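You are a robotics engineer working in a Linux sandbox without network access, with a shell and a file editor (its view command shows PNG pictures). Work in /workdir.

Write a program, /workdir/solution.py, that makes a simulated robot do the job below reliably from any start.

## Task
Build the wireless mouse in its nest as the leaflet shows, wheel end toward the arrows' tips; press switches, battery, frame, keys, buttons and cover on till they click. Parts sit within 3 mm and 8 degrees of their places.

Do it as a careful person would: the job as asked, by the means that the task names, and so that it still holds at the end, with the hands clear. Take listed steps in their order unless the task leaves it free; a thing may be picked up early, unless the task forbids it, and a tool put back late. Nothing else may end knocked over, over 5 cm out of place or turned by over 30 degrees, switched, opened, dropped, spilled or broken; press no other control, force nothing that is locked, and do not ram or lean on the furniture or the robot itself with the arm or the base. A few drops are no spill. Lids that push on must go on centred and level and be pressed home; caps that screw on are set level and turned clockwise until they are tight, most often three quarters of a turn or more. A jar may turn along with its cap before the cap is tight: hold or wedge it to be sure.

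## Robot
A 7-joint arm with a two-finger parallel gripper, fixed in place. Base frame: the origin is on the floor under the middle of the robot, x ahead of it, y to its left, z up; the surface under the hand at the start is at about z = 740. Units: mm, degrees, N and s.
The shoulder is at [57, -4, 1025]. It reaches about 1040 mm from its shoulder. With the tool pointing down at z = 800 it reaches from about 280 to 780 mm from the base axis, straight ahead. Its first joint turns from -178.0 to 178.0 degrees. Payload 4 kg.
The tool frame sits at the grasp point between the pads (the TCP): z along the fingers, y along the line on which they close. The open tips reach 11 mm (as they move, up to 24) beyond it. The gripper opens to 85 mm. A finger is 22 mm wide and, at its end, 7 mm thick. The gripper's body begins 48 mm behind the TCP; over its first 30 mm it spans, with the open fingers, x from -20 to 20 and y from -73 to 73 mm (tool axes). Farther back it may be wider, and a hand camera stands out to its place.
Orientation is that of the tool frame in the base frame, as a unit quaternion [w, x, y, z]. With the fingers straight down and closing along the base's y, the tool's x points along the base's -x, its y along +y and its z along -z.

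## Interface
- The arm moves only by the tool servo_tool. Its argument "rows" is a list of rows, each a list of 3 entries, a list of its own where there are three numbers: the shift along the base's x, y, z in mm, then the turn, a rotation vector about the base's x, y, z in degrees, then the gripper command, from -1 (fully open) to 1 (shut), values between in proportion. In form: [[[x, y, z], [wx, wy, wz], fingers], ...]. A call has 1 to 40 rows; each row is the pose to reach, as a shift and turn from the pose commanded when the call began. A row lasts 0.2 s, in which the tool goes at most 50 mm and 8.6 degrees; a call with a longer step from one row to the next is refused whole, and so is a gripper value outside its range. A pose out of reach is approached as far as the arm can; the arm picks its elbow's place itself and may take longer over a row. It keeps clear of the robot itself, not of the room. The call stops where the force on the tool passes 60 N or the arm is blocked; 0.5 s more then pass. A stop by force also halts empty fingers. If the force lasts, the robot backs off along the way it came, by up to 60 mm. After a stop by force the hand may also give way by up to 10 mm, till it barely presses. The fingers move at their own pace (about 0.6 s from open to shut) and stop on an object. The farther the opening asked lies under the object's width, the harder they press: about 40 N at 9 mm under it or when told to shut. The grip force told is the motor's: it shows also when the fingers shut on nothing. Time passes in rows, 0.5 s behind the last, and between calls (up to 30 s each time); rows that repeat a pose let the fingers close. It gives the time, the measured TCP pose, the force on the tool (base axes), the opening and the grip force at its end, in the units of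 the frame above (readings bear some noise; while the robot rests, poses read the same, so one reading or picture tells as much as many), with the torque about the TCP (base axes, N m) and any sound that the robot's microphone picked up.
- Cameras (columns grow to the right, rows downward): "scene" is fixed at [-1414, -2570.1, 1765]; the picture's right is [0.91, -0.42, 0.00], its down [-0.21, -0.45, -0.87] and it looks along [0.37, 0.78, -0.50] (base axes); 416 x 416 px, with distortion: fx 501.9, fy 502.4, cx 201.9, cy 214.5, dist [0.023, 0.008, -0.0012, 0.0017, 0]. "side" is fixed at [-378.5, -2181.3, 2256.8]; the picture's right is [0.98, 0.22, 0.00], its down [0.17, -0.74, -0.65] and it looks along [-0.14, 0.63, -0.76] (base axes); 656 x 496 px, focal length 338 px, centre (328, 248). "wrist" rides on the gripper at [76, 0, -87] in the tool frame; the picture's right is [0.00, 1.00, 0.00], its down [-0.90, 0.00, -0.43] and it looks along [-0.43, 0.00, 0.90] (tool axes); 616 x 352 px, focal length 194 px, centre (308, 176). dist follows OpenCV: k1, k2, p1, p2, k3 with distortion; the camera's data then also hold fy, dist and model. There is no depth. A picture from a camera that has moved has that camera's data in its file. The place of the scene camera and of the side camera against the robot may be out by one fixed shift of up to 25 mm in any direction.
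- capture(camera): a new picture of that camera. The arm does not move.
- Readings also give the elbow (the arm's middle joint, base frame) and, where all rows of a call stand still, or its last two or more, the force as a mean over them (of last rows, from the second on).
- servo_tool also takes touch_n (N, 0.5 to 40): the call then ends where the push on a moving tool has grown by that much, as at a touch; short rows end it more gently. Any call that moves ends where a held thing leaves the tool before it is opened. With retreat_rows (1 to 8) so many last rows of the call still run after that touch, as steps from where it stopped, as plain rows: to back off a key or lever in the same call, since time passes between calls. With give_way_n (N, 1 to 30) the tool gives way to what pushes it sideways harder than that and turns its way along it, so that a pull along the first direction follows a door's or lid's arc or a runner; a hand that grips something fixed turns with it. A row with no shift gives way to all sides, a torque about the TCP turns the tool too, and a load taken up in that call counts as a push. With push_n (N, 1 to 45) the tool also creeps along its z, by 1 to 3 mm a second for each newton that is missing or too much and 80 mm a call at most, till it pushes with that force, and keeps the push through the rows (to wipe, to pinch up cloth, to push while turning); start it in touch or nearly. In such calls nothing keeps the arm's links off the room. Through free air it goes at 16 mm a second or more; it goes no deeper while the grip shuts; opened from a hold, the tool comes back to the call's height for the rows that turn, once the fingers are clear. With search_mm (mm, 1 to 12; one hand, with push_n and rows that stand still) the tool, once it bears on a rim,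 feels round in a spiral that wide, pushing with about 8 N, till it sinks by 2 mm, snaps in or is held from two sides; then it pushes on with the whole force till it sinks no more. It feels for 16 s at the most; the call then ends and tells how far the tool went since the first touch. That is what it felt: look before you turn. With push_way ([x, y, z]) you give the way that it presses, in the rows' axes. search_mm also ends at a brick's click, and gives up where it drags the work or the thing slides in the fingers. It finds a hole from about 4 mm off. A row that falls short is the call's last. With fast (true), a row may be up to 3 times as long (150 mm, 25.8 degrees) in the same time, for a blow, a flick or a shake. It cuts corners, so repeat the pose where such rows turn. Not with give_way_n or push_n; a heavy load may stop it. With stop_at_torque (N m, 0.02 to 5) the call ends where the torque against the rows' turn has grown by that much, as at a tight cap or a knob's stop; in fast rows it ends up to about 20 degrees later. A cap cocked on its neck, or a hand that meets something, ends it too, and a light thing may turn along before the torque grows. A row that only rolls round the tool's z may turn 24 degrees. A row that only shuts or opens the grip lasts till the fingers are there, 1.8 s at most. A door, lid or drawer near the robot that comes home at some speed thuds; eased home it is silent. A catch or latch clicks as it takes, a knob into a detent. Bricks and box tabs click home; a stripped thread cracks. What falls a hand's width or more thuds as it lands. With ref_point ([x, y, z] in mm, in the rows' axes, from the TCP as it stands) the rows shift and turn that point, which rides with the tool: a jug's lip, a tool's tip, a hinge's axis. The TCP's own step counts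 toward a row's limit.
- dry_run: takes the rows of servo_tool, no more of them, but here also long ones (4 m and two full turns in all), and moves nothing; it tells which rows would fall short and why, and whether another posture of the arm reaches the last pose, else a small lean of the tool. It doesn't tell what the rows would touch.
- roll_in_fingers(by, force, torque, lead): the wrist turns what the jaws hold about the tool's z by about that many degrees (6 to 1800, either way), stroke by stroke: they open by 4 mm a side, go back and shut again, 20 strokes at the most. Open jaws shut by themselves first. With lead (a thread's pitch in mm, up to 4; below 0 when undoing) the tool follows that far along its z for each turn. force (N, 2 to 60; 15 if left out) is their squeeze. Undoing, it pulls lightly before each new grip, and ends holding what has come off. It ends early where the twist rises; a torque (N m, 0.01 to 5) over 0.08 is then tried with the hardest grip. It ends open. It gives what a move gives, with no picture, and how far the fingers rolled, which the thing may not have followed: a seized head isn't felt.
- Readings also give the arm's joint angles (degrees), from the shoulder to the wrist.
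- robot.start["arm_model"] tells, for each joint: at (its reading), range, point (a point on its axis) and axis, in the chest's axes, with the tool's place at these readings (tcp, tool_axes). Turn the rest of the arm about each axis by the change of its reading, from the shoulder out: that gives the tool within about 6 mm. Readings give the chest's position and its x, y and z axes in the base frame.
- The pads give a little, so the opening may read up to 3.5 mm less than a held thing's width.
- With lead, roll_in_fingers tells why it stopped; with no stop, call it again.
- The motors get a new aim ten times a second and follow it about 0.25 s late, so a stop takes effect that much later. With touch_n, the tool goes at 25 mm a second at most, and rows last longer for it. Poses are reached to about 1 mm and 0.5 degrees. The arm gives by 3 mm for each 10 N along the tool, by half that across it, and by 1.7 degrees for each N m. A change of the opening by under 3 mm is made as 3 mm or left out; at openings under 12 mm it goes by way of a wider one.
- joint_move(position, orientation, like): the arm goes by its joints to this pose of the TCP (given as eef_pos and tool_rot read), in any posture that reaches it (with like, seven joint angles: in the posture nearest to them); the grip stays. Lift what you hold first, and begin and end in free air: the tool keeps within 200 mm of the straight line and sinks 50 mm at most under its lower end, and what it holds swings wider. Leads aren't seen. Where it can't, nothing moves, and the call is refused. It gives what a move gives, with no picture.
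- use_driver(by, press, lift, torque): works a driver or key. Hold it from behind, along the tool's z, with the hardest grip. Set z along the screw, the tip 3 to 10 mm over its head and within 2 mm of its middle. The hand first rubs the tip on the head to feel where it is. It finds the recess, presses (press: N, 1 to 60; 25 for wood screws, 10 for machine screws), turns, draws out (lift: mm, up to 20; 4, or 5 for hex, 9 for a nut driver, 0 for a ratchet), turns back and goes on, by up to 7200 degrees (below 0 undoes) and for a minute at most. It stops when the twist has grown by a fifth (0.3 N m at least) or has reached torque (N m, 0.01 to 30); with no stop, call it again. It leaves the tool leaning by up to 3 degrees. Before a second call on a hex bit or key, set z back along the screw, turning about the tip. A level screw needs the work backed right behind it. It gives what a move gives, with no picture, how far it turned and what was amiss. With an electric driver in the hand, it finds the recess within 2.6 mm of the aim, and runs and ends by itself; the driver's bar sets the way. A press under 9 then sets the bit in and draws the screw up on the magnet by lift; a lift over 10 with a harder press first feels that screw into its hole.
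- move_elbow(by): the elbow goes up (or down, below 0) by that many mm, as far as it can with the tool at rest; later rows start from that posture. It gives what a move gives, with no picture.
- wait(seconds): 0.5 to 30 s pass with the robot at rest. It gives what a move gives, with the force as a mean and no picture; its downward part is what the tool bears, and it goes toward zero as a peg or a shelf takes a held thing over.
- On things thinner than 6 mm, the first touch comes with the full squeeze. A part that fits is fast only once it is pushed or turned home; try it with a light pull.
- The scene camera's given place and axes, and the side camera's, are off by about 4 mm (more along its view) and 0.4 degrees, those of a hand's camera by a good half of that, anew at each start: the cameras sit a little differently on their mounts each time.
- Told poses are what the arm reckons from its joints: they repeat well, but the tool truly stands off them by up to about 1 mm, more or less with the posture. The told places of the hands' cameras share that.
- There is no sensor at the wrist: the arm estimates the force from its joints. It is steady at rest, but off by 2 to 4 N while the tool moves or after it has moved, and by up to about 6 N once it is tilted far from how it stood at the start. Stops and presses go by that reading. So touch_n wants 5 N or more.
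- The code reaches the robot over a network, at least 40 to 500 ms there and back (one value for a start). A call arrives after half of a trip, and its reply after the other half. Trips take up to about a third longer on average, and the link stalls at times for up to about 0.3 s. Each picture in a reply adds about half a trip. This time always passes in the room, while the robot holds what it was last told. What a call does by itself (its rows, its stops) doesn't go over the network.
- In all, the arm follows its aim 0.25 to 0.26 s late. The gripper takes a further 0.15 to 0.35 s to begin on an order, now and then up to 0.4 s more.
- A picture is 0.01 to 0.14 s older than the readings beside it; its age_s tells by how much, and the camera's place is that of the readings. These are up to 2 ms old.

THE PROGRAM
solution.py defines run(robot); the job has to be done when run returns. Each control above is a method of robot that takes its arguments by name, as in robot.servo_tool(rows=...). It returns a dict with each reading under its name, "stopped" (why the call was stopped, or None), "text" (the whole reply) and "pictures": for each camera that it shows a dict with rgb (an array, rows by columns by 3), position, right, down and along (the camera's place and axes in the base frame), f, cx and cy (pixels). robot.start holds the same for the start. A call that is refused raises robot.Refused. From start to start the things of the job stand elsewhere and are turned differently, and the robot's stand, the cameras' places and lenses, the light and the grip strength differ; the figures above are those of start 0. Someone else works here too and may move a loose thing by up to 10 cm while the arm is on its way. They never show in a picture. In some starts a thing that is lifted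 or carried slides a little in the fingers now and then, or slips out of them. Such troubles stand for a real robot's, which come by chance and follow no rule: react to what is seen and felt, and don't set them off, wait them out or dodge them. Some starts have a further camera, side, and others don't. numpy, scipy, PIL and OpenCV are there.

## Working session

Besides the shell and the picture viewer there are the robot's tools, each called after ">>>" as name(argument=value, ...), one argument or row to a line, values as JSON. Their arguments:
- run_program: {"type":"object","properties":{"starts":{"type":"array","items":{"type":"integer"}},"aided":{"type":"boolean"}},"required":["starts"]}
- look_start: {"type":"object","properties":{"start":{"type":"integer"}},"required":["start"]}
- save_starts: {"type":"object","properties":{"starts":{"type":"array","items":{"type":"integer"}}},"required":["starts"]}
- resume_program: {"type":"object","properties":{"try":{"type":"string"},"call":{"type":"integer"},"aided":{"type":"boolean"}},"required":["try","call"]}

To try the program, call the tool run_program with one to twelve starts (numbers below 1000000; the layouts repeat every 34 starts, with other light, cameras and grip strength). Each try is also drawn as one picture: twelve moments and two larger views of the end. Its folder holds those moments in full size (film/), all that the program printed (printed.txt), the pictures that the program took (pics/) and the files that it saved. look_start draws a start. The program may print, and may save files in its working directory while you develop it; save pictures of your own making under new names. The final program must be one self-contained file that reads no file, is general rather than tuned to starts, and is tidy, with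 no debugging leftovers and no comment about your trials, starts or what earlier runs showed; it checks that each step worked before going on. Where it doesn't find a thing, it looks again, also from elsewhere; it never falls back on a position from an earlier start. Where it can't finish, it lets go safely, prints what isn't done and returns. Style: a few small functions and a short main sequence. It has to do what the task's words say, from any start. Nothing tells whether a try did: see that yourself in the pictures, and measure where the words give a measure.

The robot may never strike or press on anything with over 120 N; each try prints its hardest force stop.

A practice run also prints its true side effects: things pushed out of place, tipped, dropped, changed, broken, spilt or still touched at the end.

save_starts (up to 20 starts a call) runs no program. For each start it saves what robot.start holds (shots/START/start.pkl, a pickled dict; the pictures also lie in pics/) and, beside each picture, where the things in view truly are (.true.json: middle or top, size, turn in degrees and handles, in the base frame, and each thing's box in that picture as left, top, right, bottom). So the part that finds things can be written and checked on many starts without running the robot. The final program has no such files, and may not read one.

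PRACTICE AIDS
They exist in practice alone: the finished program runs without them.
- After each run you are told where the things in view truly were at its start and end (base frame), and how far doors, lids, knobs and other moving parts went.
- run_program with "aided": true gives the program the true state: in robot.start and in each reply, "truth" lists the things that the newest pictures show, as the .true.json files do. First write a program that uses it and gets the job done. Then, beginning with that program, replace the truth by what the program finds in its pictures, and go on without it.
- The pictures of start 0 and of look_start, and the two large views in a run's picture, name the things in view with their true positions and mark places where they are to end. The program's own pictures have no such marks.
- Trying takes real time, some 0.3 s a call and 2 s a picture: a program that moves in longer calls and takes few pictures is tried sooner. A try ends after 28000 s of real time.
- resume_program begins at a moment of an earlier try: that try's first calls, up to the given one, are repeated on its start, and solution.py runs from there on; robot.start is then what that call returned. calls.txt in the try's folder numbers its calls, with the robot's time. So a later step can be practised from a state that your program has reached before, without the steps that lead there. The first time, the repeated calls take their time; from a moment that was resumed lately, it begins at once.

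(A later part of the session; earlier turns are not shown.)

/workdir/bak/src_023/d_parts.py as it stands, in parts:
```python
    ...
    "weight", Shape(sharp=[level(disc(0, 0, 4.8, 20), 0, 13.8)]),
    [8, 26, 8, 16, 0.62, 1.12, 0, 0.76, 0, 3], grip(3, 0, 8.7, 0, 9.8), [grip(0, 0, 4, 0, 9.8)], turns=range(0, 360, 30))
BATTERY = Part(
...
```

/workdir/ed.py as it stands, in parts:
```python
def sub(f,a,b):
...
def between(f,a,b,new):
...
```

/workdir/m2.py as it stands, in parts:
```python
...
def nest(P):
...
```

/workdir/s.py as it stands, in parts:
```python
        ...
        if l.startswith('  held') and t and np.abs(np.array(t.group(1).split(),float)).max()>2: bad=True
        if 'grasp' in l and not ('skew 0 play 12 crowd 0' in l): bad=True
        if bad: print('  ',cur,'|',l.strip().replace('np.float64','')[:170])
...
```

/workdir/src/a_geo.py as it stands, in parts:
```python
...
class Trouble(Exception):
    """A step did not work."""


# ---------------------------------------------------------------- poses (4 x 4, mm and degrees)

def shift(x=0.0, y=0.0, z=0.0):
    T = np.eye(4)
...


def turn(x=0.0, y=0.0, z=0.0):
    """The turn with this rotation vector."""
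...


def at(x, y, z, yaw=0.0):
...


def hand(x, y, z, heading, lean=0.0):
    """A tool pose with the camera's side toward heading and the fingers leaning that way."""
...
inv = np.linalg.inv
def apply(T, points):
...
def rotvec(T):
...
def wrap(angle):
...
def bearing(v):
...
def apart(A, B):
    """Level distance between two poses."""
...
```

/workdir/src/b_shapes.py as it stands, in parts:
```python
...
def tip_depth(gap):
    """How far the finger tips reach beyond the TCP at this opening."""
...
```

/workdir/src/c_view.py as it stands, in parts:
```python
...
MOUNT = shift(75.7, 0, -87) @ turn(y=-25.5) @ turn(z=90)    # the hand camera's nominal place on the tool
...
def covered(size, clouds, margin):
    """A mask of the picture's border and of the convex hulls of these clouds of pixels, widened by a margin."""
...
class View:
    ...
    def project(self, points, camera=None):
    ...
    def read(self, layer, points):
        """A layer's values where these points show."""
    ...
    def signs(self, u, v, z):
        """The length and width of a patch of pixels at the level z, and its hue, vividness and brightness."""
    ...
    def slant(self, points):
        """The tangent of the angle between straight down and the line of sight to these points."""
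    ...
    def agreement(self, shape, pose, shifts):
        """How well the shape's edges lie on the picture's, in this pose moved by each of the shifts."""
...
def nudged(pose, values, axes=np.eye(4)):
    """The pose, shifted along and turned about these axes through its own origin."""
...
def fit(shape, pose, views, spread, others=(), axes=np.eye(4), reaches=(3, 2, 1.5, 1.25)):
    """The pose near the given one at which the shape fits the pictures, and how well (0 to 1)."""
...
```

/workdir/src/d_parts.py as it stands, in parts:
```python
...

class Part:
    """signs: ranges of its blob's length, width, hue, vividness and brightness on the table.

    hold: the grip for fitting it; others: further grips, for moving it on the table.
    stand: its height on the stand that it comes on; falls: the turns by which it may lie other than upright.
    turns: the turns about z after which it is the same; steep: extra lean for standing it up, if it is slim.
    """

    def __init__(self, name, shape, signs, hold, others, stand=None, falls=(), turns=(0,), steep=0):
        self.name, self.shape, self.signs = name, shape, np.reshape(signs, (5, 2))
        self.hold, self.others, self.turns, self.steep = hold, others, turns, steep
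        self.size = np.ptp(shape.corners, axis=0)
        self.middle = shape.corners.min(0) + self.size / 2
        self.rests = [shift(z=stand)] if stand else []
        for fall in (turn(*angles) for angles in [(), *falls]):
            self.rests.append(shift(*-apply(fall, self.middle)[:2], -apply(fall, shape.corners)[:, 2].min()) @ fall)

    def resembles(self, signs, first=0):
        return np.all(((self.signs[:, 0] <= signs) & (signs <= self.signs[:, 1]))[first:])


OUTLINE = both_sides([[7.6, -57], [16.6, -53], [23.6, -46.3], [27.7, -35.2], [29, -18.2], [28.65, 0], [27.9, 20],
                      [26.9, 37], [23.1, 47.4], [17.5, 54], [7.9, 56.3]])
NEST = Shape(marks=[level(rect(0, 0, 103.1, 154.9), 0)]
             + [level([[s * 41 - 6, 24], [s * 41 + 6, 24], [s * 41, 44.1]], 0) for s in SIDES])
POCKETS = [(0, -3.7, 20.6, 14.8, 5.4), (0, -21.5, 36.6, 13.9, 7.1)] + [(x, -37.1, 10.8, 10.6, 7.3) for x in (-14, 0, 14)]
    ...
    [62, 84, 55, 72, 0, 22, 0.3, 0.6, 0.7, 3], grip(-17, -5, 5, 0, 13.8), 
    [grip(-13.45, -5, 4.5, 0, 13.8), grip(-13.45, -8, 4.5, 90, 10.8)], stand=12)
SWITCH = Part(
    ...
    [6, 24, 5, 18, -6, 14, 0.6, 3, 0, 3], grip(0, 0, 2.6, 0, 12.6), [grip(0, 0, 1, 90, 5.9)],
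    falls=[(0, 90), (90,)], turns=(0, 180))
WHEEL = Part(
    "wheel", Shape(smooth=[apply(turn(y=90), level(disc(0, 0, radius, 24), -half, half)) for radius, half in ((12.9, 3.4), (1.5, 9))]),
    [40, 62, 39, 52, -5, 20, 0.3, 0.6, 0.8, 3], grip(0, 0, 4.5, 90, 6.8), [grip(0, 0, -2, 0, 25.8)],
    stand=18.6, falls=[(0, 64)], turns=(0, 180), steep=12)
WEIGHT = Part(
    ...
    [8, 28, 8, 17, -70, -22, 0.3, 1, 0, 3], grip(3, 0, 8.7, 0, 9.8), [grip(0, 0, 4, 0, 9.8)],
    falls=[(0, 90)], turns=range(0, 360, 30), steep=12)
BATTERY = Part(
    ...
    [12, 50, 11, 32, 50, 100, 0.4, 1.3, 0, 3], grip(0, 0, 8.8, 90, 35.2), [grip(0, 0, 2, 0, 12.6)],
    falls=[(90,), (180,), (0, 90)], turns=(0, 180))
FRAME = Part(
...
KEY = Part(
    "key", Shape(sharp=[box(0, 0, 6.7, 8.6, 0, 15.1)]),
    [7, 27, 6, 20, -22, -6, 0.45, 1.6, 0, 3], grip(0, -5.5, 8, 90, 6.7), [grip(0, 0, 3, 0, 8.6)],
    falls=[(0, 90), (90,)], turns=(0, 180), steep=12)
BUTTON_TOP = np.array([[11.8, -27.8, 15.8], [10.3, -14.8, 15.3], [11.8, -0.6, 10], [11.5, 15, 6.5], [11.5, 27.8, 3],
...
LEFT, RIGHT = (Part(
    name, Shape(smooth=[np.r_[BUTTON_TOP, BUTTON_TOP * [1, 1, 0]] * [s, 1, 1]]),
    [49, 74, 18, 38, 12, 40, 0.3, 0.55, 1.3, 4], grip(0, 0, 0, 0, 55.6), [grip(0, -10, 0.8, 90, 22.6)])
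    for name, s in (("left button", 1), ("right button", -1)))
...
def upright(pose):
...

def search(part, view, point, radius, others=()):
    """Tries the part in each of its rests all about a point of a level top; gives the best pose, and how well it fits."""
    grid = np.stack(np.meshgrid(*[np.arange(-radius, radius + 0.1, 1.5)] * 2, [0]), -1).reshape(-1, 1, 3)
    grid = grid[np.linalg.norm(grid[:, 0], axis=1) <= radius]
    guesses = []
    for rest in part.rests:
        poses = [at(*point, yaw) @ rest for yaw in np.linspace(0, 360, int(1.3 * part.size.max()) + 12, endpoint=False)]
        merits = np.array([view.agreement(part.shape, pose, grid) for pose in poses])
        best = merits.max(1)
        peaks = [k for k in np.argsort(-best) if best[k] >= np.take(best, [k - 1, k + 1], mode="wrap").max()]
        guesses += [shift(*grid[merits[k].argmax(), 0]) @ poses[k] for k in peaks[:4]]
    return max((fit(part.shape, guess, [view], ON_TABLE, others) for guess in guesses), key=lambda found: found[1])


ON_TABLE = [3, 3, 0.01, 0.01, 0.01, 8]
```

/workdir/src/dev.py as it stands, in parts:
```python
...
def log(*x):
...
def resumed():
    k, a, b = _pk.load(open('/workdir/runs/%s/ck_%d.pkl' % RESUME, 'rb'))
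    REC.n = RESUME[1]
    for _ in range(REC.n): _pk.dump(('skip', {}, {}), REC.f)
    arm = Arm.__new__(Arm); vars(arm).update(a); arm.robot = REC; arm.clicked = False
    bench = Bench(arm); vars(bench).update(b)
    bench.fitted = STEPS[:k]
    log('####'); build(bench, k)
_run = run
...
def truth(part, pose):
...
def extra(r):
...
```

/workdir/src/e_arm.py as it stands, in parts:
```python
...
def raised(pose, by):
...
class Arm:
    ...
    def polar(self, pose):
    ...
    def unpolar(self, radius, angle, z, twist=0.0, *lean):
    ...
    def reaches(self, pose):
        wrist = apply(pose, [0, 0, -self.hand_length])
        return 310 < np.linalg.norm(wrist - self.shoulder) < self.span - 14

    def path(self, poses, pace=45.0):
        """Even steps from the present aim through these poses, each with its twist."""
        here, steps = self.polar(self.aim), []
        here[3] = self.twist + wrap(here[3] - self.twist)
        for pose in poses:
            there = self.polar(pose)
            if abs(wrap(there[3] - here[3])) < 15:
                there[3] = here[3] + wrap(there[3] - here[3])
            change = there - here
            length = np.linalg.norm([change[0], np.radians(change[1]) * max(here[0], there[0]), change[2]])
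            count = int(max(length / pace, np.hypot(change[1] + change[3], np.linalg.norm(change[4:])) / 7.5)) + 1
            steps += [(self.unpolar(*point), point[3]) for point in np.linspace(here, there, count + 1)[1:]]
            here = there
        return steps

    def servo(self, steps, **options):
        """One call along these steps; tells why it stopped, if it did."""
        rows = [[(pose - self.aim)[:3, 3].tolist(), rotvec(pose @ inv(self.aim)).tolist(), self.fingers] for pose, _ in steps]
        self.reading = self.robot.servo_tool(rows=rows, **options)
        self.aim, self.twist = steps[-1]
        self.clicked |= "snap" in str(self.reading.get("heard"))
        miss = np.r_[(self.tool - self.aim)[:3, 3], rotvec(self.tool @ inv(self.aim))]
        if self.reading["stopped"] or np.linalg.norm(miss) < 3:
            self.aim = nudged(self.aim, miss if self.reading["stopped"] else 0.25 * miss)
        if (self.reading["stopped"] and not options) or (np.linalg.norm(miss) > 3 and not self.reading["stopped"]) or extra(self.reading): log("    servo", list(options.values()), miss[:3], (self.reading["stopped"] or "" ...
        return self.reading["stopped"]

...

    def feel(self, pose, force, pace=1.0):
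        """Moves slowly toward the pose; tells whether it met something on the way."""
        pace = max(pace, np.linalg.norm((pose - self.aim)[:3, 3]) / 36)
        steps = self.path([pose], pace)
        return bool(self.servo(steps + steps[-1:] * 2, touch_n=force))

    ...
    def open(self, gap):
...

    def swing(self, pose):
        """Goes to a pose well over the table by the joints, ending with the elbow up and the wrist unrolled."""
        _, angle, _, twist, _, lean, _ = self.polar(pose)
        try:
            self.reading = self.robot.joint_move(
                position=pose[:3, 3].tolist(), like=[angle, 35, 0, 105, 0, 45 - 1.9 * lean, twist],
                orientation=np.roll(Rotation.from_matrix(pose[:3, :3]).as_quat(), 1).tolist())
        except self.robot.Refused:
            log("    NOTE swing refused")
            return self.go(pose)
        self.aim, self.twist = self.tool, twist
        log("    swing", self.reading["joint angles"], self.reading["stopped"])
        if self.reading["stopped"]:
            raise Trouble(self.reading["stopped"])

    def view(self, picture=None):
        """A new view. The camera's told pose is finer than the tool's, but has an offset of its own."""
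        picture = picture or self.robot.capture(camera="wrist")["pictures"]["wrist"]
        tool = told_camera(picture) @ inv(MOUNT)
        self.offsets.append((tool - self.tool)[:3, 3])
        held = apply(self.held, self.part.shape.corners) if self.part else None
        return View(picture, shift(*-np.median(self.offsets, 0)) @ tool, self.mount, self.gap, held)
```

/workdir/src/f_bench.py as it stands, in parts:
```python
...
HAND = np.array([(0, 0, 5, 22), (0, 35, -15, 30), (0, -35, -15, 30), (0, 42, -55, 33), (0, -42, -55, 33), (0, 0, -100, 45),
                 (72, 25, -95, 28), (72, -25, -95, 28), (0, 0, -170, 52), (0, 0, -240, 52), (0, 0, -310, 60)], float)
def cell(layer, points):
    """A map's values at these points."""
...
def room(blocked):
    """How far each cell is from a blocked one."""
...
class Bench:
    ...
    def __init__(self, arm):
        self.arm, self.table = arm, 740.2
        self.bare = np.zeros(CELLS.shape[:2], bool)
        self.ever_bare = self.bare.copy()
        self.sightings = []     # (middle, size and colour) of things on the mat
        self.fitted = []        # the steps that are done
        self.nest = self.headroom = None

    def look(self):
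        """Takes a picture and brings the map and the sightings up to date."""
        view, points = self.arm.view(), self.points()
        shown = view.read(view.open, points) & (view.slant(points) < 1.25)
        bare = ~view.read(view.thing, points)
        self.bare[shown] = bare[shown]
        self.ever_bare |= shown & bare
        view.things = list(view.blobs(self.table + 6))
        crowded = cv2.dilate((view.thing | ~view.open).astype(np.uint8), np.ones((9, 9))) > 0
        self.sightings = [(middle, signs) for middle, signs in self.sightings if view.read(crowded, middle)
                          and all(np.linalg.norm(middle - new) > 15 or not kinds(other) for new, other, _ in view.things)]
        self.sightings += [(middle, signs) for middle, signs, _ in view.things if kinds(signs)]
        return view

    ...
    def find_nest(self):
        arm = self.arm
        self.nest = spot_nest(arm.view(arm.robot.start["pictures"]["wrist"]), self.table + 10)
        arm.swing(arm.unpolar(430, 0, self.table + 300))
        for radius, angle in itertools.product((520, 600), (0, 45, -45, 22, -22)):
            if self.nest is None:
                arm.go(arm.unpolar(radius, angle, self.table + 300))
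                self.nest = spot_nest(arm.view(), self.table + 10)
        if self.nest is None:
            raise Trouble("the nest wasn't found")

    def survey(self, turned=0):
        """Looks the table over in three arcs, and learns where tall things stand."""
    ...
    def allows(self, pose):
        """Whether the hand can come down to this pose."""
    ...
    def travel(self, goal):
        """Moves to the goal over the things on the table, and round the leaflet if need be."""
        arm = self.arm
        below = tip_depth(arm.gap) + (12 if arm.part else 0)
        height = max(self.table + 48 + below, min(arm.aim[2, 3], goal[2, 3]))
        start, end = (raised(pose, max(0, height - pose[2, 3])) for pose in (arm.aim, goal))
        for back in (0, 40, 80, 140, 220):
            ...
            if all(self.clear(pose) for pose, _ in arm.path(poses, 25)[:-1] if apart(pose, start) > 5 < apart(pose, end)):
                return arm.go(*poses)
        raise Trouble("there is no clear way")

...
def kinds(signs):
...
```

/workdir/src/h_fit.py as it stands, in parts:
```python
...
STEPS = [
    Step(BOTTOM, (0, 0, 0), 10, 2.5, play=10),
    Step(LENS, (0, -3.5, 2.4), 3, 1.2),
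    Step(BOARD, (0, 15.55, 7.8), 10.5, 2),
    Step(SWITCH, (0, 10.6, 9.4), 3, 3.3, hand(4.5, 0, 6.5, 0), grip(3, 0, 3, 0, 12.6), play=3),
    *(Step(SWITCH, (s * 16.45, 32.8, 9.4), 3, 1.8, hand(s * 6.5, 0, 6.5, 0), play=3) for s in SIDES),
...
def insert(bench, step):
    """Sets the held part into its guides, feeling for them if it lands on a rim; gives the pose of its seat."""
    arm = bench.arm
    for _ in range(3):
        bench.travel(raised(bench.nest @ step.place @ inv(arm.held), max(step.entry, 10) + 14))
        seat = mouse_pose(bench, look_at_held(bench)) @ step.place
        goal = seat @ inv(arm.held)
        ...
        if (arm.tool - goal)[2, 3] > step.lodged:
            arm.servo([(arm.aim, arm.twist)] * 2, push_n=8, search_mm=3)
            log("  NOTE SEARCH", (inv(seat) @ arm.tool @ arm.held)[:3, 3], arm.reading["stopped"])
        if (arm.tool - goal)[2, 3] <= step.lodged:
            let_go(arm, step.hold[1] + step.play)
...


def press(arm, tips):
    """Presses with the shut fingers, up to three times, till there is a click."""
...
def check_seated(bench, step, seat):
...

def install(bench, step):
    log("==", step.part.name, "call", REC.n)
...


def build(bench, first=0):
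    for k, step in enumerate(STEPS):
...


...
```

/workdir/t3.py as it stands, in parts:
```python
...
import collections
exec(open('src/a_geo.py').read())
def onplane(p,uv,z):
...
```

```bash
cd /workdir; python - <<'E'
from ed import *
between('d_parts.py','class Part:','OUTLINE =','''class Part:
    """signs: ranges of its blob's length, width, hue, vividness and brightness on the table.

    hold: the grip for fitting it; others: further grips, for moving it on the table.
    comes: the turn and the height at which it is laid out; falls: the turns by which it may lie besides.
    turns: the turns about z after which it is the same.
    spot: for a box with a white spot on its top, how far to the sides of the middle the spot has ended,
    and the turns after which the box differs by that spot alone.
    """

    def __init__(self, name, shape, signs, hold, others, comes=((), 0), falls=(), turns=(0,), spot=None):
        self.name, self.shape, self.signs = name, shape, np.reshape(signs, (5, 2))
        self.hold, self.others, self.turns, self.spot = hold, others, turns, spot
        self.size = np.ptp(shape.corners, axis=0)
        self.middle = shape.corners.min(0) + self.size / 2
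        self.rests = []
        for angles, height in [comes, *((angles, 0) for angles in falls)]:
            middle, corners = apply(turn(*angles), self.middle), apply(turn(*angles), shape.corners)
            self.rests.append(shift(*-middle[:2], height - corners[:, 2].min()) @ turn(*angles))

    def resembles(self, signs):
        return np.all((self.signs[:, 0] <= signs) & (signs <= self.signs[:, 1]))


''')
sub('d_parts.py','stand=12)','comes=((), 12), falls=[()])')
sub('d_parts.py','''    falls=[(0, 90), (90,)], turns=(0, 180))
WHEEL''','''    comes=((0, 90), 0), falls=[(), (90,)], turns=(0, 180), spot=(2.7, [(0, 180)]))
WHEEL''')
sub('d_parts.py','stand=18.6, falls=[(0, 64)], turns=(0, 180), steep=12)','comes=((), 5.7), falls=[(), (0, 64)], turns=(0, 180))')
sub('d_parts.py','range(0, 360, 30), steep=12)','range(0, 360, 30))')
sub('d_parts.py','falls=[(90,), (180,), (0, 90)], turns=(0, 180))','falls=[(180,), (0, 90)], turns=(0, 180), spot=(5.3, [(90,), (180,), (270,)]))')
sub('d_parts.py','falls=[(0, 90), (90,)], turns=(0, 180), steep=12)','comes=((0, 90), 0), falls=[(), (90,)], turns=(0, 180), spot=(2.7, [(0, 180)]))')
sub('d_parts.py','[40, 62, 39, 52, -5, 20, 0.3, 0.6, 0.8, 3]','[16, 62, 10, 52, -20, 25, 0.3, 0.7, 0.3, 3]')
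between('d_parts.py','def search(','ON_TABLE = ','''def search(part, rests, views, point, radius):
    """Tries the part in these rests all about a point of the table; gives the best pose, and how well it fits."""
    grid = np.stack(np.meshgrid(*[np.arange(-radius, radius + 0.1, 1.5)] * 2, [0]), -1).reshape(-1, 1, 3)
    grid = grid[np.linalg.norm(grid[:, 0], axis=1) <= radius]
    guesses = []
    for rest in rests:
        poses = [at(*point, yaw) @ rest for yaw in np.linspace(0, 360, int(1.3 * part.size.max()) + 12, endpoint=False)]
        merits = np.array([sum(view.agreement(part.shape, pose, grid) for view in views) for pose in poses])
        best = merits.max(1)
        peaks = [k for k in np.argsort(-best) if best[k] >= np.take(best, [k - 1, k + 1], mode="wrap").max()]
        guesses += [shift(*grid[merits[k].argmax(), 0]) @ poses[k] for k in peaks[:4]]
    return max((fit(part.shape, guess, views, ON_TABLE) for guess in guesses), key=lambda found: found[1])


''')
# ---- arm
sub('e_arm.py','''        wrist = apply(pose, [0, 0, -self.hand_length])
        return 310 < np.linalg.norm(wrist - self.shoulder) < self.span - 14
''','''        wrist, out = apply(pose, [0, 0, -self.hand_length]) - self.shoulder, pose[:2, 3] - self.shoulder[:2]
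        return wrist[:2] @ out > 250 * np.linalg.norm(out) and 290 < np.linalg.norm(wrist) < self.span - 12
''')
between('e_arm.py','    def servo(','    def feel(','''    def take_note(self, reading):
        """Keeps a call's reading; tells why the call stopped, if it did."""
        self.reading = reading
        self.clicked |= "snap" in str(reading.get("heard"))
        if reading["stopped"]:
            self.aim = self.tool
        if self.part and ("left the tool" in str(reading["stopped"]) or self.gap < 2):
            self.part = self.held = None
            raise Slip("it slipped out of the fingers")
        return reading["stopped"]

    def servo(self, steps, **options):
        """One call along these steps; tells why it stopped, if it did."""
        rows = [[(pose - self.aim)[:3, 3].tolist(), rotvec(pose @ inv(self.aim)).tolist(), self.fingers] for pose, _ in steps]
        self.aim, self.twist = steps[-1]
        stopped = self.take_note(self.robot.servo_tool(rows=rows, **options))
        miss = np.r_[(self.tool - self.aim)[:3, 3], rotvec(self.tool @ inv(self.aim))]
        if np.linalg.norm(miss) < 3:
            self.aim = nudged(self.aim, 0.25 * miss)
        if (stopped and not options) or (np.linalg.norm(miss) > 3 and not options.get("touch_n") and len(steps) > 3) or extra(self.reading): log("    servo", list(options.values()), miss[:3], (self.reading["stopped"] or "")[:45], self.reading["wrist_force"], self.gap, extra(self.reading) or "")
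        return stopped

    def go(self, *poses, pace=45.0):
        """Moves through free air and comes to rest."""
        for way in (poses, poses[-1:]):
            steps = self.path(way, pace)
            for first in range(0, len(steps), 20):
                some = steps[first:first + 20]
                if self.servo(some + some[-1:] * 2):
                    raise Trouble(self.reading["stopped"])
            if np.linalg.norm((self.tool - poses[-1])[:3, 3]) < 3.5:
                return
            self.aim = self.tool
        raise Trouble("the arm fell short")

''')
sub('e_arm.py','''        here[3] = self.twist + wrap(here[3] - self.twist)
''','''        here[3] = self.twist + wrap(here[3] - self.twist)
''')
between('e_arm.py','    def swing(','    def view(','''    def swing(self, pose):
        """Goes to a pose well over the table by the joints, ending with the elbow up and the wrist unrolled."""
        _, angle, _, twist, _, lean, _ = self.polar(pose)
        for _ in range(3):
            try:
                stopped = self.take_note(self.robot.joint_move(
                    position=pose[:3, 3].tolist(), like=[angle, 35, 0, 105, 0, 45 - 1.9 * lean, twist],
                    orientation=np.roll(Rotation.from_matrix(pose[:3, :3]).as_quat(), 1).tolist()))
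            except self.robot.Refused:
                log("    NOTE swing refused")
                self.go(raised(self.aim, 45))
                continue
            self.aim, self.twist = self.tool, twist
            if stopped:
                raise Trouble(stopped)
            return
        self.go(pose)

    def raise_elbow(self):
        if abs(self.reading["joint angles"][2]) > 45 and abs(self.polar(self.aim)[5]) < 20:
            was = self.reading["joint angles"]
            self.take_note(self.robot.move_elbow(by=300))
            log("    elbow", was, self.reading["joint angles"], (self.tool - self.aim)[:3, 3])

''')
sub('a_geo.py','''    """A step did not work."""
''','''    """A step did not work."""


class Slip(Trouble):
    """The held part has fallen."""
''')
# ---- bench
sub('f_bench.py','''        view.things = list(view.blobs(self.table + 6))
''','''        view.things = [(middle, signs) for middle, signs in view.blobs(self.table + 6) if kinds(signs)]
''')
sub('f_bench.py','''np.linalg.norm(middle - new) > 15 or not kinds(other) for new, other, _ in view.things)]
        self.sightings += [(middle, signs) for middle, signs, _ in view.things if kinds(signs)]
''','''np.linalg.norm(middle - new) > 15 for new, _ in view.things)] + view.things
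''')
sub('f_bench.py','''        self.fitted = []        # the steps that are done
''','''        self.left = []          # points where the hand has put down or lost a part
        self.fitted = []        # the steps that are done
''')
sub('f_bench.py','''        arm = self.arm
        below =''','''        arm = self.arm
        arm.raise_elbow()
        below =''')
sub('f_bench.py','return arm.go(*poses)','return arm.go(*poses, pace=32 if arm.part else 45)')
sub('dev.py',"    bench.fitted = STEPS[:k]\n","    bench.fitted = STEPS[:k]\n")
E
cat > src/g_handle.py <<'E'


# ---------------------------------------------------------------- finding loose parts

def overlook(bench, point, slant=0):
    """A close view from above a point of the table, or from one side with this slant."""
    outward = bearing(point - bench.arm.shoulder)
    for lean, twist, side in itertools.product((0, 12, -12, 25, -25, 38, 50), (0, 30, -30, 60, -60), SIDES):
        tool = hand(0, 0, 0, outward + twist, lean)
        eye = at(*point[:2], bench.table + 160, outward + twist) @ shift(-160 * np.tan(np.radians(lean - 8)), 160 * side * slant)
        tool = shift(*(eye - tool @ MOUNT)[:3, 3]) @ tool
        tool = raised(tool, max(0, bench.table + 62 - tool[2, 3]))
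        if bench.allows(tool):
            bench.arm.open(85) if bench.arm.gap < 40 else None
            bench.travel(tool)
            return bench.look()
    raise Trouble("it can't be looked at")


def silhouette(view, part, pose, margin):
    return covered(view.thing.shape, [view.project(apply(pose, part.shape.corners))], margin)


def examine(bench, part, point, lost=False):
    """Looks closely for the part about a point; gives its pose and the view, or None.

    It is sought at the blobs that resemble it and, if it was lost there, all about the point.
    """
    view = overlook(bench, point)
    blobs = [middle for middle, signs in view.things if part.resembles(signs) and np.linalg.norm(middle - point) < 50]
    places = [(middle, 14) for middle in sorted(blobs, key=lambda middle: np.linalg.norm(middle - point))]
    views = [view]
    for middle, radius in places + [(point, 50)] * lost:
        middle = np.r_[middle[:2], bench.table]
        pose, score = search(part, part.rests[:1], [view], middle, radius)
        if len(part.rests) > 1 and (score < 0.45 or any(np.linalg.norm(middle - left) < 70 for left in bench.left)):
            views = views[:2] if len(views) > 1 else [view, overlook(bench, point, 0.55)]
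            pose, score = search(part, part.rests, views, middle, radius)
        twin = {LEFT: RIGHT, RIGHT: LEFT}.get(part)
        v, u = np.nonzero(silhouette(view, part, pose, 0) & view.open)
        coloured = part.signs[3, 1] < 1 or len(u) > 9 and part.resembles(view.signs(u, v, bench.table + 6))
        log("  examine", part.name, radius, len(views), score, coloured, pose[:3, 3], bearing(pose[:, 1]) - 90, pose[2, 2], truth(part, pose))
        if score > 0.38 and coloured and (not twin or score > search(twin, twin.rests, views, middle, radius)[1]):
            view.others = view.thing & ~silhouette(view, part, pose, 3)
            return right_way_round(bench, part, pose, view) if part.spot else pose, view
    return None


def locate(bench, part):
    """Finds a loose part of this kind, the one nearest to the nest first; looks the table over again if need be."""
    for turned in (6, -6, None):
        tried = []
        while points := [middle for middle, signs in bench.sightings if part.resembles(signs)
                         and all(np.linalg.norm(middle - old) > 20 for old in tried)]:
            tried.append(min(points, key=lambda point: np.linalg.norm(point - bench.nest[:3, 3])))
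            if found := examine(bench, part, tried[-1]):
                return found
        if turned is not None:
            log("  NOTE survey")
            bench.survey(turned)
    raise Missing("it is nowhere to be seen")


def whiteness(view, part, pose):
    """How much the middle of the part's top stands out white."""
    points = np.array([[(x, s * part.spot[0], part.size[2] + 0.2) for s in (-1, 0, 1)] for x in np.linspace(-1, 1, 5)])
    if (view.camera - pose)[:3, 3] @ pose[:3, 2] < part.size[2] + 10:
        return 0
    pale = cv2.remap(view.colour.min(2), view.project(apply(pose, points)).astype(np.float32), None, cv2.INTER_LINEAR)
    return np.mean(pale[:, 1] - pale[:, ::2].max(1))


def right_way_round(bench, part, pose, view):
    """Finds the face of a box that has the white spot, from the sides too; if none shows it, it is underneath."""
    ways = [pose @ shift(*part.middle) @ turn(*angles) @ shift(*-part.middle) for angles in [(), *part.spot[1]]]
    white = np.array([whiteness(view, part, way) for way in ways])
    for k in np.argsort(-white):
        tools = [hand(*apply(pose, part.middle)[:2], bench.table + 55, bearing(ways[k][:3, 2]) + off) for off in (0, 40, -40)]
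        tool = next(filter(bench.allows, tools), None)
        if white.max() < 0.15 and abs(ways[k][2, 2]) < 0.5 and tool is not None:
            bench.travel(tool)
            view = bench.look()
            white[k] = whiteness(view, part, fit(part.shape, ways[k], [view], ON_TABLE)[0])
    log("  white", white)
    return ways[np.argmax(white + [0.15 * (way[2, 2] < -0.5) for way in ways])]


# ---------------------------------------------------------------- taking parts and putting them down

class Grasp:
    """A hold on a part that lies in this pose: the fingers come to it askew by some degrees, open by some play."""

    def __init__(self, part, pose, hold, skew=0, play=12):
        self.part, self.pose, self.hold, self.skew, self.play = part, pose, hold, skew, play
        self.gap = min(85, hold[1] + play + min(24, part.size.max()) * np.sin(np.radians(abs(skew))))

    def tool(self, pose):
        return nudged(pose @ self.hold[0], [0, 0, 0, 0, 0, self.skew]) @ shift(z=-tip_depth(self.hold[1]))

    def crowding(self, bench, view):
        """How many points of the fingers' soles would come down on other things."""
        soles = apply(self.tool(self.pose), [(x, s * (self.gap / 2 + out), tip_depth(self.gap) - back) for x in (-11, -5, 0, 5, 11)
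                                             for s in SIDES for out, back in ((1, 0), (4, 0), (8, 0), (8, 8), (14, 11))])
        low = soles[:, 2] < bench.table + 12
        soles[:, 2] = bench.table + 3
        return view.read(view.others, soles)[low].sum()

    def effort(self, bench, view):
        _, _, _, twist, _, lean, _ = bench.arm.polar(self.tool(self.pose))
        return 5 * self.crowding(bench, view) + 2 * abs(self.skew) + abs(lean) / 3 + abs(twist) / 30 - self.play


def easiest(bench, view, part, pose, holds, skews=(0,)):
    """The easiest way to take a part by one of these holds, or None if the arm can take none."""
    grasps = [Grasp(part, pose, hold, skew, play) for hold in holds for skew in skews for play in (12, 8, 5)]
    best = min((grasp for grasp in grasps if bench.allows(grasp.tool(pose))), key=lambda grasp: grasp.effort(bench, view), default=None)
    if best: log("  grasp skew", best.skew, "play", best.play, "crowd", best.crowding(bench, view), bench.arm.polar(best.tool(pose))[[0, 3, 5]], best.hold[1])
    return best


def take(bench, grasp, above):
    """Looks at the part once more from just over it, then grips and lifts it."""
    arm, part, pose, width = bench.arm, grasp.part, grasp.pose, grasp.hold[1]
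    arm.open(grasp.gap)
    bench.travel(raised(grasp.tool(pose), 26))
    view = bench.look()
    seen, score = fit(part.shape, pose, [view], ON_TABLE)
    if score < 0.35 or apart(seen, pose) > 3:
        raise Trouble("it has been moved")
    pose, _ = fit(part.shape, pose, [above, view], [3, 3, 0.5, 0.01, 0.01, 8], reaches=(2, 1.5, 1.25))
    goal = grasp.tool(pose)
    arm.feel(goal, 7, pace=3)
    if arm.tool[2, 3] - goal[2, 3] > 1.6:
        raise Trouble("the fingers met something")
    bench.left.append(apply(pose, part.middle))
    arm.open(0)
    miss = (inv(arm.tool) @ goal)[:3, 3]
    log("  grip t", arm.reading["clock"], arm.gap, width, miss, "hover", score, (seen - pose)[:3, 3])
    if not width - 4 < arm.gap < width + 2.5:
        raise Trouble("the fingers missed it")
    arm.part, arm.held = part, shift(miss[0], 0, miss[2] + tip_depth(width)) @ inv(grasp.hold[0])
    arm.go(raised(goal, 22), pace=8)


def look_at_held(bench):
    """A view, with the held part's pose in the fingers brought up to date; it must not have slid far."""
    arm, view = bench.arm, bench.look()
    pose = view.tool @ arm.held
    seen, score = fit(arm.part.shape, pose, [view], [2, 0.3, 0.1, 0.3, 0.3, 2], axes=view.tool)
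    slid = [fit(arm.part.shape, view.tool @ shift(z=20 + z) @ turn(y=tilt) @ shift(z=-20) @ arm.held, [view],
                [3, 0.3, 3, 0.3, 8, 2], axes=view.tool) for z, tilt in ((3, 0), (1, 12), (1, -12))]
    new = inv(view.tool) @ seen
    b = max(slid, key=lambda s: s[1]); b = inv(view.tool) @ b[0], b[1]
    log("  held", (new - arm.held)[:3, 3], rotvec(new @ inv(arm.held)), score, "slid", (b[0] - arm.held)[:3, 3], rotvec(b[0] @ inv(arm.held))[1], b[1], truth(arm.part, seen))
    if score < max(0.3, *(other - 0.2 for _, other in slid)):
        raise Trouble("it has slid in the fingers")
    arm.held = new
    return view


def let_go(arm, gap):
    arm.part = arm.held = None
    arm.open(gap)


def free_spot(bench, lean):
    """The tool's pose for putting the held part down with this lean, where the table is bare under the whole hand."""
    arm, part, space = bench.arm, bench.arm.part, room(~bench.bare)
    spots = bench.points()[::4, ::4][(space > part.size.max() / 2 + 26)[::4, ::4] & (bench.headroom > 130)[::4, ::4]]
    spots = spots[abs(np.linalg.norm(spots[:, :2] - arm.shoulder[:2], axis=1) - 505) < 165]
    spots = spots[np.argsort(np.linalg.norm(spots - (arm.aim + bench.nest)[:3, 3] / 2, axis=1))]
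    for twists in ((0, 25, -25), (55, -55, 85, -85)):
        for spot, twist in itertools.product(spots, twists):
            tool = hand(0, 0, 0, bearing(spot - arm.shoulder) + twist, lean)
            corners = apply(tool @ arm.held, part.shape.corners)
            tool = shift(*spot - np.r_[corners.mean(0)[:2], corners[:, 2].min()]) @ tool
            balls = apply(tool, HAND[:, :3])
            if (bench.allows(tool) and bench.allows(raised(tool, 65))
                    and np.all((cell(space, balls) > HAND[:, 3]) | (balls[:, 2] - HAND[:, 3] > bench.table + 22))):
                log("  spot", spot, twist, lean)
                return tool
    raise Trouble("there is no free spot to put it")


def set_down(bench, lean):
    """Puts the held part on a free spot, with the fingers leaning that much, and notes where it is."""
    arm, tool = bench.arm, free_spot(bench, lean)
    radius, angle = arm.polar(tool)[:2]
    upright_over, leaning_over = arm.unpolar(radius - 30, angle, bench.table + 130), raised(tool, 105)
    if lean > 25:
        bench.travel(upright_over)
        arm.swing(leaning_over)
    bench.travel(raised(tool, 25))
    arm.feel(raised(tool, 4), 5, pace=4) or arm.feel(raised(tool, -4), 5)
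    bench.left.append(apply(arm.tool @ arm.held, arm.part.middle))
    let_go(arm, arm.gap + 12)
    arm.go(raised(arm.aim, 15), pace=8)
    if lean > 25:
        arm.go(leaning_over)
        arm.swing(upright_over)


# ---------------------------------------------------------------- standing parts up, and fetching them into reach

def turned_holds(part, holds):
    """These holds, on every side of the part that looks the same."""
    return [(turn(z=angle) @ tips, width) for tips, width in holds for angle in part.turns]


def tipping_holds(part, pose, table):
    """Holds with the pads' corners by which a lying part is tipped over, so that its top comes up."""
    lean = -12 if part is KEY else 0
    corners = apply(pose, part.shape.corners)
    for axis, side in itertools.product((0, 1), SIDES):
        way = side * np.cross(pose[:3, axis], [0, 0, 1])
        if abs(pose[2, axis]) < 0.2 and way @ pose[:3, 2] > -0.1:
            face = corners[abs(part.shape.corners - part.middle)[:, axis] > part.size[axis] / 2 - 0.3].mean(0)
            for cover in np.arange(4, 0, -0.25):
                corner = np.r_[(face - cover * way)[:2], max(face[2] - cover, table + 0.7 - 21.4 * np.sin(np.radians(lean)))]
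                tips = hand(*corner, bearing(way), lean) @ shift(x=10.7)
                if apply(hand(0, 0, 0, 0, TIPPED) @ shift(x=10.7) @ inv(tips), corners)[:, 2].min() < -1.8:
                    break
            yield inv(pose) @ tips, part.size[axis]


def leaning_holds(part, pose, table):
    """Holds for moving a part on the table as it lies, with the fingers leaning more and more."""
    if upright(pose):
        holds = turned_holds(part, [*part.others, part.hold])
    else:
        middle = apply(pose, part.middle)
        holds = [(inv(pose) @ hand(*middle[:2], max(table + 0.8, middle[2] - 5), bearing(pose[:3, axis]) + 90), part.size[axis])
                 for axis in range(3) if abs(pose[2, axis]) < 0.2]
    for (tips, width), flip, lean in itertools.product(holds[:12], (0, 180), range(-30, 61, 10)):
        corner = np.copysign(10.7, lean)
        yield tips @ turn(z=flip) @ shift(x=-corner * (1 - abs(lean) / 40)) @ turn(y=lean) @ shift(x=corner), width


TIPPED = 68     # the greatest lean at which the hand puts a part down


def pick_up(bench, part, hold, near=None):
    """Finds a part, stands it up or fetches it if need be, and takes it by this hold."""
    arm = bench.arm
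    for _ in range(5):
        pose, view = (near is not None and examine(bench, part, near, lost=True)) or locate(bench, part)
        holds = turned_holds(part, [hold]) if upright(pose) else tipping_holds(part, pose, bench.table)
        grasp = direct = easiest(bench, view, part, pose, holds)
        if not direct or direct.crowding(bench, view):
            fetch = easiest(bench, view, part, pose, leaning_holds(part, pose, bench.table), (0, 12, -12, 24, -24))
            if fetch and (not direct or fetch.crowding(bench, view) < direct.crowding(bench, view)):
                grasp = fetch
        if not grasp:
            raise Missing("it is out of reach")
        take(bench, grasp, view)
        if grasp is direct and upright(pose):
            arm.held = arm.held @ grasp.hold[0] @ inv(hold[0])
            return look_at_held(bench)
        rise = np.degrees(np.arccos(np.clip(pose[2, 2], -1, 1))) if grasp is direct else 0
        set_down(bench, min(TIPPED, arm.polar(grasp.tool(pose))[5] + rise))
        near = bench.left[-1]
    raise Trouble("it couldn't be brought into a position to take it")
E
python - <<'E'
from ed import *
sub('a_geo.py','''class Slip(Trouble):''','''class Missing(Exception):
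    """A part can't be had."""


class Slip(Trouble):''')
between('h_fit.py','def install(','def build(','''def recover(bench):
    """Frees the hand after a mishap; gives the point about which the part should be."""
    arm = bench.arm
    if arm.part:
        try:
            arm.go(raised(arm.aim, 20), pace=8)
            set_down(bench, np.clip(arm.polar(arm.aim)[5], -30, TIPPED))
            return bench.left[-1]
        except Slip:
            pass
    bench.left.append(np.r_[arm.tool[:2, 3], bench.table])
    arm.open(min(85, arm.gap + 8))
    arm.go(raised(arm.aim, 25), pace=8)
    if arm.polar(arm.aim)[5] > 40:
        radius, angle = arm.polar(arm.aim)[:2]
        arm.go(raised(arm.aim, max(0, bench.table + 130 - arm.aim[2, 3])))
        arm.swing(arm.unpolar(min(radius - 30, 620), angle, bench.table + 130))
    return bench.left[-1]


def install(bench, step):
    log("==", step.part.name, "call", REC.n)
    near = None
    for _ in range(7):
        try:
            pick_up(bench, step.part, step.hold, near)
            seat = insert(bench, step)
            check_seated(bench, step, seat)
            if step.press is not None and not bench.arm.clicked:
                press(bench.arm, seat @ step.press)
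                check_seated(bench, step, seat)
            return bench.fitted.append(step)
        except Trouble as trouble:
            log("  TROUBLE", REC.n, trouble, "t", bench.arm.reading["clock"], "in nest", (inv(bench.nest) @ bench.arm.tool)[:3, 3])
            if "click" in str(trouble):
                break
            near = recover(bench)
        except Missing as trouble:
            log("  TROUBLE", REC.n, trouble)
            break
    log("  NOTE gave up")
    bench.fitted.append(step)


''')
sub('h_fit.py','''            arm.servo([(arm.aim, arm.twist)] * 2, push_n=8, search_mm=3)
''','''            arm.servo([(arm.aim, arm.twist)] * 2, push_n=8, search_mm=3)
            arm.aim = arm.tool
''')
sub('h_fit.py','''        if (arm.tool - goal)[2, 3] <= step.lodged:''','''        if arm.clicked or (arm.tool - goal)[2, 3] <= step.lodged:''')
sub('h_fit.py','for _ in range(3):\n        bench.travel','for _ in range(2):\n        bench.travel')
s=open('s.py').read().replace("if 'grasp' in l and","if 'examine' in l and (' 50 ' in l[:30] or re.search(r'\\d (0\\.[0-3]\\d*) ',l[:40]) or 'False' in l): bad=True\n        if 'elbow' in l and len(sys.argv)>2: bad=True\n        if 'grasp' in l and"); open('s.py','w').write(s)
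E
./mk.sh
```

```text
(no output)
```

>>> run_program(
  starts=[0,8,1],
  aided=true,
)

```text
start 0: the program ran to its end; ended at 1271 s after 670 calls; force stops 0; side effects: none; picture: runs/027_start0/film.png
truly, at the start (base frame, mm): mouse bottom middle [510.0, 145.0, 749.0], turned 113.0 degrees; sensor lens middle [459.0, 3.0, 746.0], turned -115.0 degrees; mouse board middle [547.0, 258.0, 757.0], turned -62.0 degrees; brass weight middle [296.0, -267.0, 747.0], turned -128.0 degrees; micro switch middle [370.0, 338.0, 743.0], turned 28.0 degrees; battery pack middle [745.0, -314.0, 746.0], turned -8.0 degrees; mouse frame middle [564.0, -85.0, 748.0], turned -90.0 degrees; speed key middle [383.0, -223.0, 743.0], turned 14.0 degrees; left mouse button middle [674.0, -210.0, 748.0], turned -45.0 degrees; right mouse button middle [358.0, -40.0, 748.0], turned -69.0 degrees; palm cover middle [572.0, -198.0, 748.0], turned -76.0 degrees; board rest middle [540.0, 254.0, 746.0], turned -62.0 degrees
truly, at the end (base frame, mm): mouse bottom middle [585.0, 30.0, 759.0], turned -90.0 degrees; mouse board middle [600.0, 30.0, 763.0], turned -90.0 degrees; scroll wheel middle [618.0, 30.0, 766.0], turned -1.0 degrees; brass weight middle [548.0, 16.0, 759.0], turned -174.0 degrees; brass weight middle [548.0, 45.0, 759.0], turned 150.0 degrees; brass weight middle [548.0, 30.0, 759.0], turned -114.0 degrees; battery pack middle [563.0, 30.0, 759.0], turned 90.0 degrees; mouse frame middle [585.0, 30.0, 766.0], turned -90.0 degrees; speed key middle [598.0, 30.0, 778.0], turned -91.0 degrees; speed key middle [587.0, 30.0, 778.0], turned -90.0 degrees; left mouse button middle [609.0, 47.0, 778.0], turned -91.0 degrees; right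 mouse button middle [609.0, 13.0, 778.0], turned -89.0 degrees; palm cover middle [554.0, 30.0, 779.0], turned -91.0 degrees; board rest middle [540.0, 254.0, 746.0], turned -62.0 degrees; mouse leaflet middle [814.0, 50.0, 873.0], turned -87.0 degrees; board rest middle [594.0, -385.0, 746.0], turned -90.0 degrees

start 8: the program ran to its end; ended at 1507 s after 706 calls; force stops 0; side effects: none; picture: runs/027_start8/film.png
truly, at the start (base frame, mm): mouse bottom middle [429.0, 249.0, 749.0], turned -138.0 degrees; mouse board middle [358.0, 650.0, 757.0], turned -64.0 degrees; battery pack middle [711.0, 319.0, 746.0], turned 161.0 degrees; mouse frame middle [515.0, 623.0, 748.0], turned 76.0 degrees; left mouse button middle [471.0, 325.0, 748.0], turned -24.0 degrees; right mouse button middle [571.0, 355.0, 748.0], turned -29.0 degrees; palm cover middle [567.0, 228.0, 748.0], turned -114.0 degrees; board rest middle [351.0, 646.0, 746.0], turned -64.0 degrees
truly, at the end (base frame, mm): mouse bottom middle [498.0, 470.0, 759.0], turned -45.0 degrees; mouse board middle [509.0, 481.0, 763.0], turned -45.0 degrees; scroll wheel middle [522.0, 494.0, 766.0], turned 45.0 degrees; brass weight middle [482.0, 434.0, 759.0], turned -35.0 degrees; brass weight middle [472.0, 444.0, 759.0], turned -103.0 degrees; brass weight middle [462.0, 454.0, 759.0], turned -47.0 degrees; battery pack middle [483.0, 455.0, 759.0], turned 135.0 degrees; mouse frame middle [498.0, 470.0, 766.0], turned -45.0 degrees; speed key middle [508.0, 480.0, 778.0], turned -44.0 degrees; speed key middle [500.0, 472.0, 778.0], turned -44.0 degrees; left mouse button middle [503.0, 499.0, 778.0], turned -46.0 degrees; right mouse button middle [527.0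, 475.0, 778.0], turned -44.0 degrees; palm cover middle [476.0, 448.0, 779.0], turned -45.0 degrees; board rest middle [351.0, 646.0, 746.0], turned -64.0 degrees; wheel stand middle [432.0, 710.0, 750.0], turned -17.0 degrees; mouse leaflet middle [719.0, 678.0, 873.0], turned -49.0 degrees

start 1: the program ran to its end; ended at 1530 s after 713 calls; force stops 0; side effects: none; picture: runs/027_start1/film.png
truly, at the start (base frame, mm): mouse bottom middle [446.0, 172.0, 749.0], turned -3.0 degrees; sensor lens middle [639.0, 162.0, 746.0], turned 16.0 degrees; mouse board middle [575.0, 209.0, 757.0], turned -69.0 degrees; scroll wheel middle [690.0, 261.0, 758.0], turned -17.0 degrees; battery pack middle [538.0, -198.0, 746.0], turned -134.0 degrees; mouse frame middle [386.0, -107.0, 748.0], turned -49.0 degrees; speed key middle [588.0, -326.0, 743.0], turned 126.0 degrees; left mouse button middle [679.0, 102.0, 748.0], turned 122.0 degrees; right mouse button middle [466.0, -296.0, 748.0], turned -46.0 degrees; palm cover middle [418.0, 21.0, 748.0], turned -138.0 degrees; board rest middle [568.0, 206.0, 746.0], turned -69.0 degrees
truly, at the end (base frame, mm): mouse bottom middle [585.0, -20.0, 759.0], turned -90.0 degrees; mouse board middle [600.0, -20.0, 763.0], turned -90.0 degrees; scroll wheel middle [618.0, -20.0, 766.0], turned 1.0 degrees; brass weight middle [548.0, -21.0, 759.0], turned -33.0 degrees; brass weight middle [548.0, -7.0, 759.0], turned -170.0 degrees; brass weight middle [548.0, -34.0, 759.0], turned 150.0 degrees; battery pack middle [563.0, -20.0, 759.0], turned -90.0 degrees; mouse frame middle [585.0, -20.0, 766.0], turned -90.0 degrees; speed key middle [587.0, -20.0, 778.0], turned 90.0 degrees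; speed key middle [598.0, -20.0, 778.0], turned -90.0 degrees; left mouse button middle [609.0, -3.0, 778.0], turned -91.0 degrees; right mouse button middle [609.0, -37.0, 778.0], turned -89.0 degrees; palm cover middle [554.0, -20.0, 779.0], turned -90.0 degrees; board rest middle [568.0, 206.0, 746.0], turned -69.0 degrees; mouse leaflet middle [861.0, -16.0, 873.0], turned -87.0 degrees; board rest middle [594.0, -435.0, 746.0], turned -90.0 degrees
```

```bash
cd /workdir; python s.py 027 e
```

```text
# runs/027_start0
    | elbow [-22.1, 54.2, -48.2, 81.1, 42.5, 63.5, 136.9] [-6.9, 45.7, -16.8, 81.8, 14.6, 54.5, 156.6] [-0.2   0.11 -0.23]
   bottom call 43 | elbow [54.4, 57.9, 63.9, 100.8, -59.2, 62.4, -124.9] [21.4, 41.9, 5.5, 99.5, -5.9, 39.0, -168.7] [0.04 0.14 0.12]
   switch call 103 | grasp skew 0 play 8 crowd 0 [590.11 153.41  -0.  ] 12.6
   switch call 103 | elbow [-14.9, 67.0, -59.3, 69.2, 56.0, 72.4, 120.8] [0.7, 54.6, -18.1, 70.1, 17.2, 57.8, 142.6] [-0.04 -0.    0.26]
   switch call 103 | TROUBLE 115 the fingers met something t 209.8 in nest [-74.23  56.44  17.56]
   switch call 103 | grasp skew 0 play 8 crowd 0 [590.01 153.46   0.  ] 12.6
   switch call 103 | NOTE swing refused
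   switch call 173 | elbow [28.7, 51.7, 47.3, 86.3, -40.9, 60.7, -61.8] [15.8, 45.7, 22.4, 85.7, -19.6, 52.8, -77.6] [-0.13 -0.18 -0.2 ]
   switch call 173 | NOTE swing refused
   wheel call 277 | elbow [24.8, 53.4, 46.2, 81.2, -40.4, 62.8, -61.4] [10.7, 47.5, 18.2, 80.6, -16.2, 54.7, -78.6] [ 0.24  0.04 -0.27]
   key call 444 | grasp skew -24 play 12 crowd 0 [747.34  64.21  50.  ] 15.1
   key call 444 | TROUBLE 479 it slipped out of the fingers t 904.1 in nest [184.44 -32.94  93.27]
   left button call 584 | SEAT [-1.77 -0.55 -0.  ] 1.02 0.61 T[-0.3  1.7 -1.5] y1 t0 z[771.0, 787.0]
   last: cover call 639
# runs/027_start1
    | elbow [-27.2, 54.1, -48.0, 80.9, 42.1, 63.6, 142.5] [-11.9, 45.7, -16.4, 81.7, 14.2, 54.6, 162.2] [0.2  0.12 0.32]
   board call 77 | elbow [25.6, 51.7, 49.8, 90.4, -44.3, 59.2, -51.6] [7.0, 43.9, 15.7, 89.5, -14.7, 48.5, -74.5] [-0.14 -0.2   0.39]
   switch call 97 | NOTE swing refused
   switch call 97 | TROUBLE 155 it slipped out of the fingers t 343.9 in nest [-359.6  -125.47   36.07]
   switch call 274 | NOTE swing refused
   wheel call 330 | examine wheel 14 2 0.29 True [691.82 110.17 748.87] -246.75 0.44 T-
   key call 468 | NOTE swing refused
   key call 468 | NOTE swing refused
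   key call 468 | NOTE swing refused
   key call 515 | TROUBLE 573 it slipped out of the fingers t 1240.6 in nest [134.23 -15.82 107.28]
   key call 515 | elbow [12.6, 57.1, 54.6, 86.0, -49.8, 63.3, -132.9] [-4.5, 47.8, 20.5, 85.1, -19.5, 50.5, -154.5] [ 0.46  0.13 -0.07]
   last: cover call 679
# runs/027_start8
    | elbow [58.8, 10.1, -45.1, 119.8, 12.6, 41.8, -12.8] [58.8, 10.0, -45.1, 119.8, 12.6, 41.8, -12.8] [ 0.39 -0.15  0.1 ]
    | elbow [32.5, 67.9, -49.3, 45.5, 45.4, 80.4, 147.9] [47.8, 60.5, 2.8, 46.6, -2.5, 73.0, 167.9] [-0.03 -0.07  0.32]
   bottom call 44 | elbow [65.2, 37.6, 45.7, 116.1, -40.1, 43.0, 39.6] [47.8, 32.1, 19.8, 115.5, -18.5, 35.3, 18.5] [ 0.14 -0.21 -0.13]
   board call 80 | examine board 50 2 0.53 True [317.17 555.23 739.13] -25.09 1.0 T[-0.9  0.1 -0.7] y-0 t0 z[740.0, 749.0]
   switch call 113 | TOP 2.25 [0.33 1.34 1.95] NOCLICK
   switch call 113 | TOP 2.15 [ 0.73 -0.36  1.95] NOCLICK
   switch call 113 | TOP 2.05 [0.43 0.44 2.05] NOCLICK
   switch call 113 | TROUBLE 173 it doesn't click t 384.6 in nest [ 4.67  9.63 63.47]
   switch call 113 | NOTE gave up
   switch call 222 | NOTE swing refused
   wheel call 329 | examine wheel 14 2 0.25 True [582.44 360.36 758.93] -31.68 1.0 T-
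   weight call 391 | TROUBLE 402 it has slid in the fingers t 882.2 in nest [159.87  51.68  44.98]
   last: cover call 680
```

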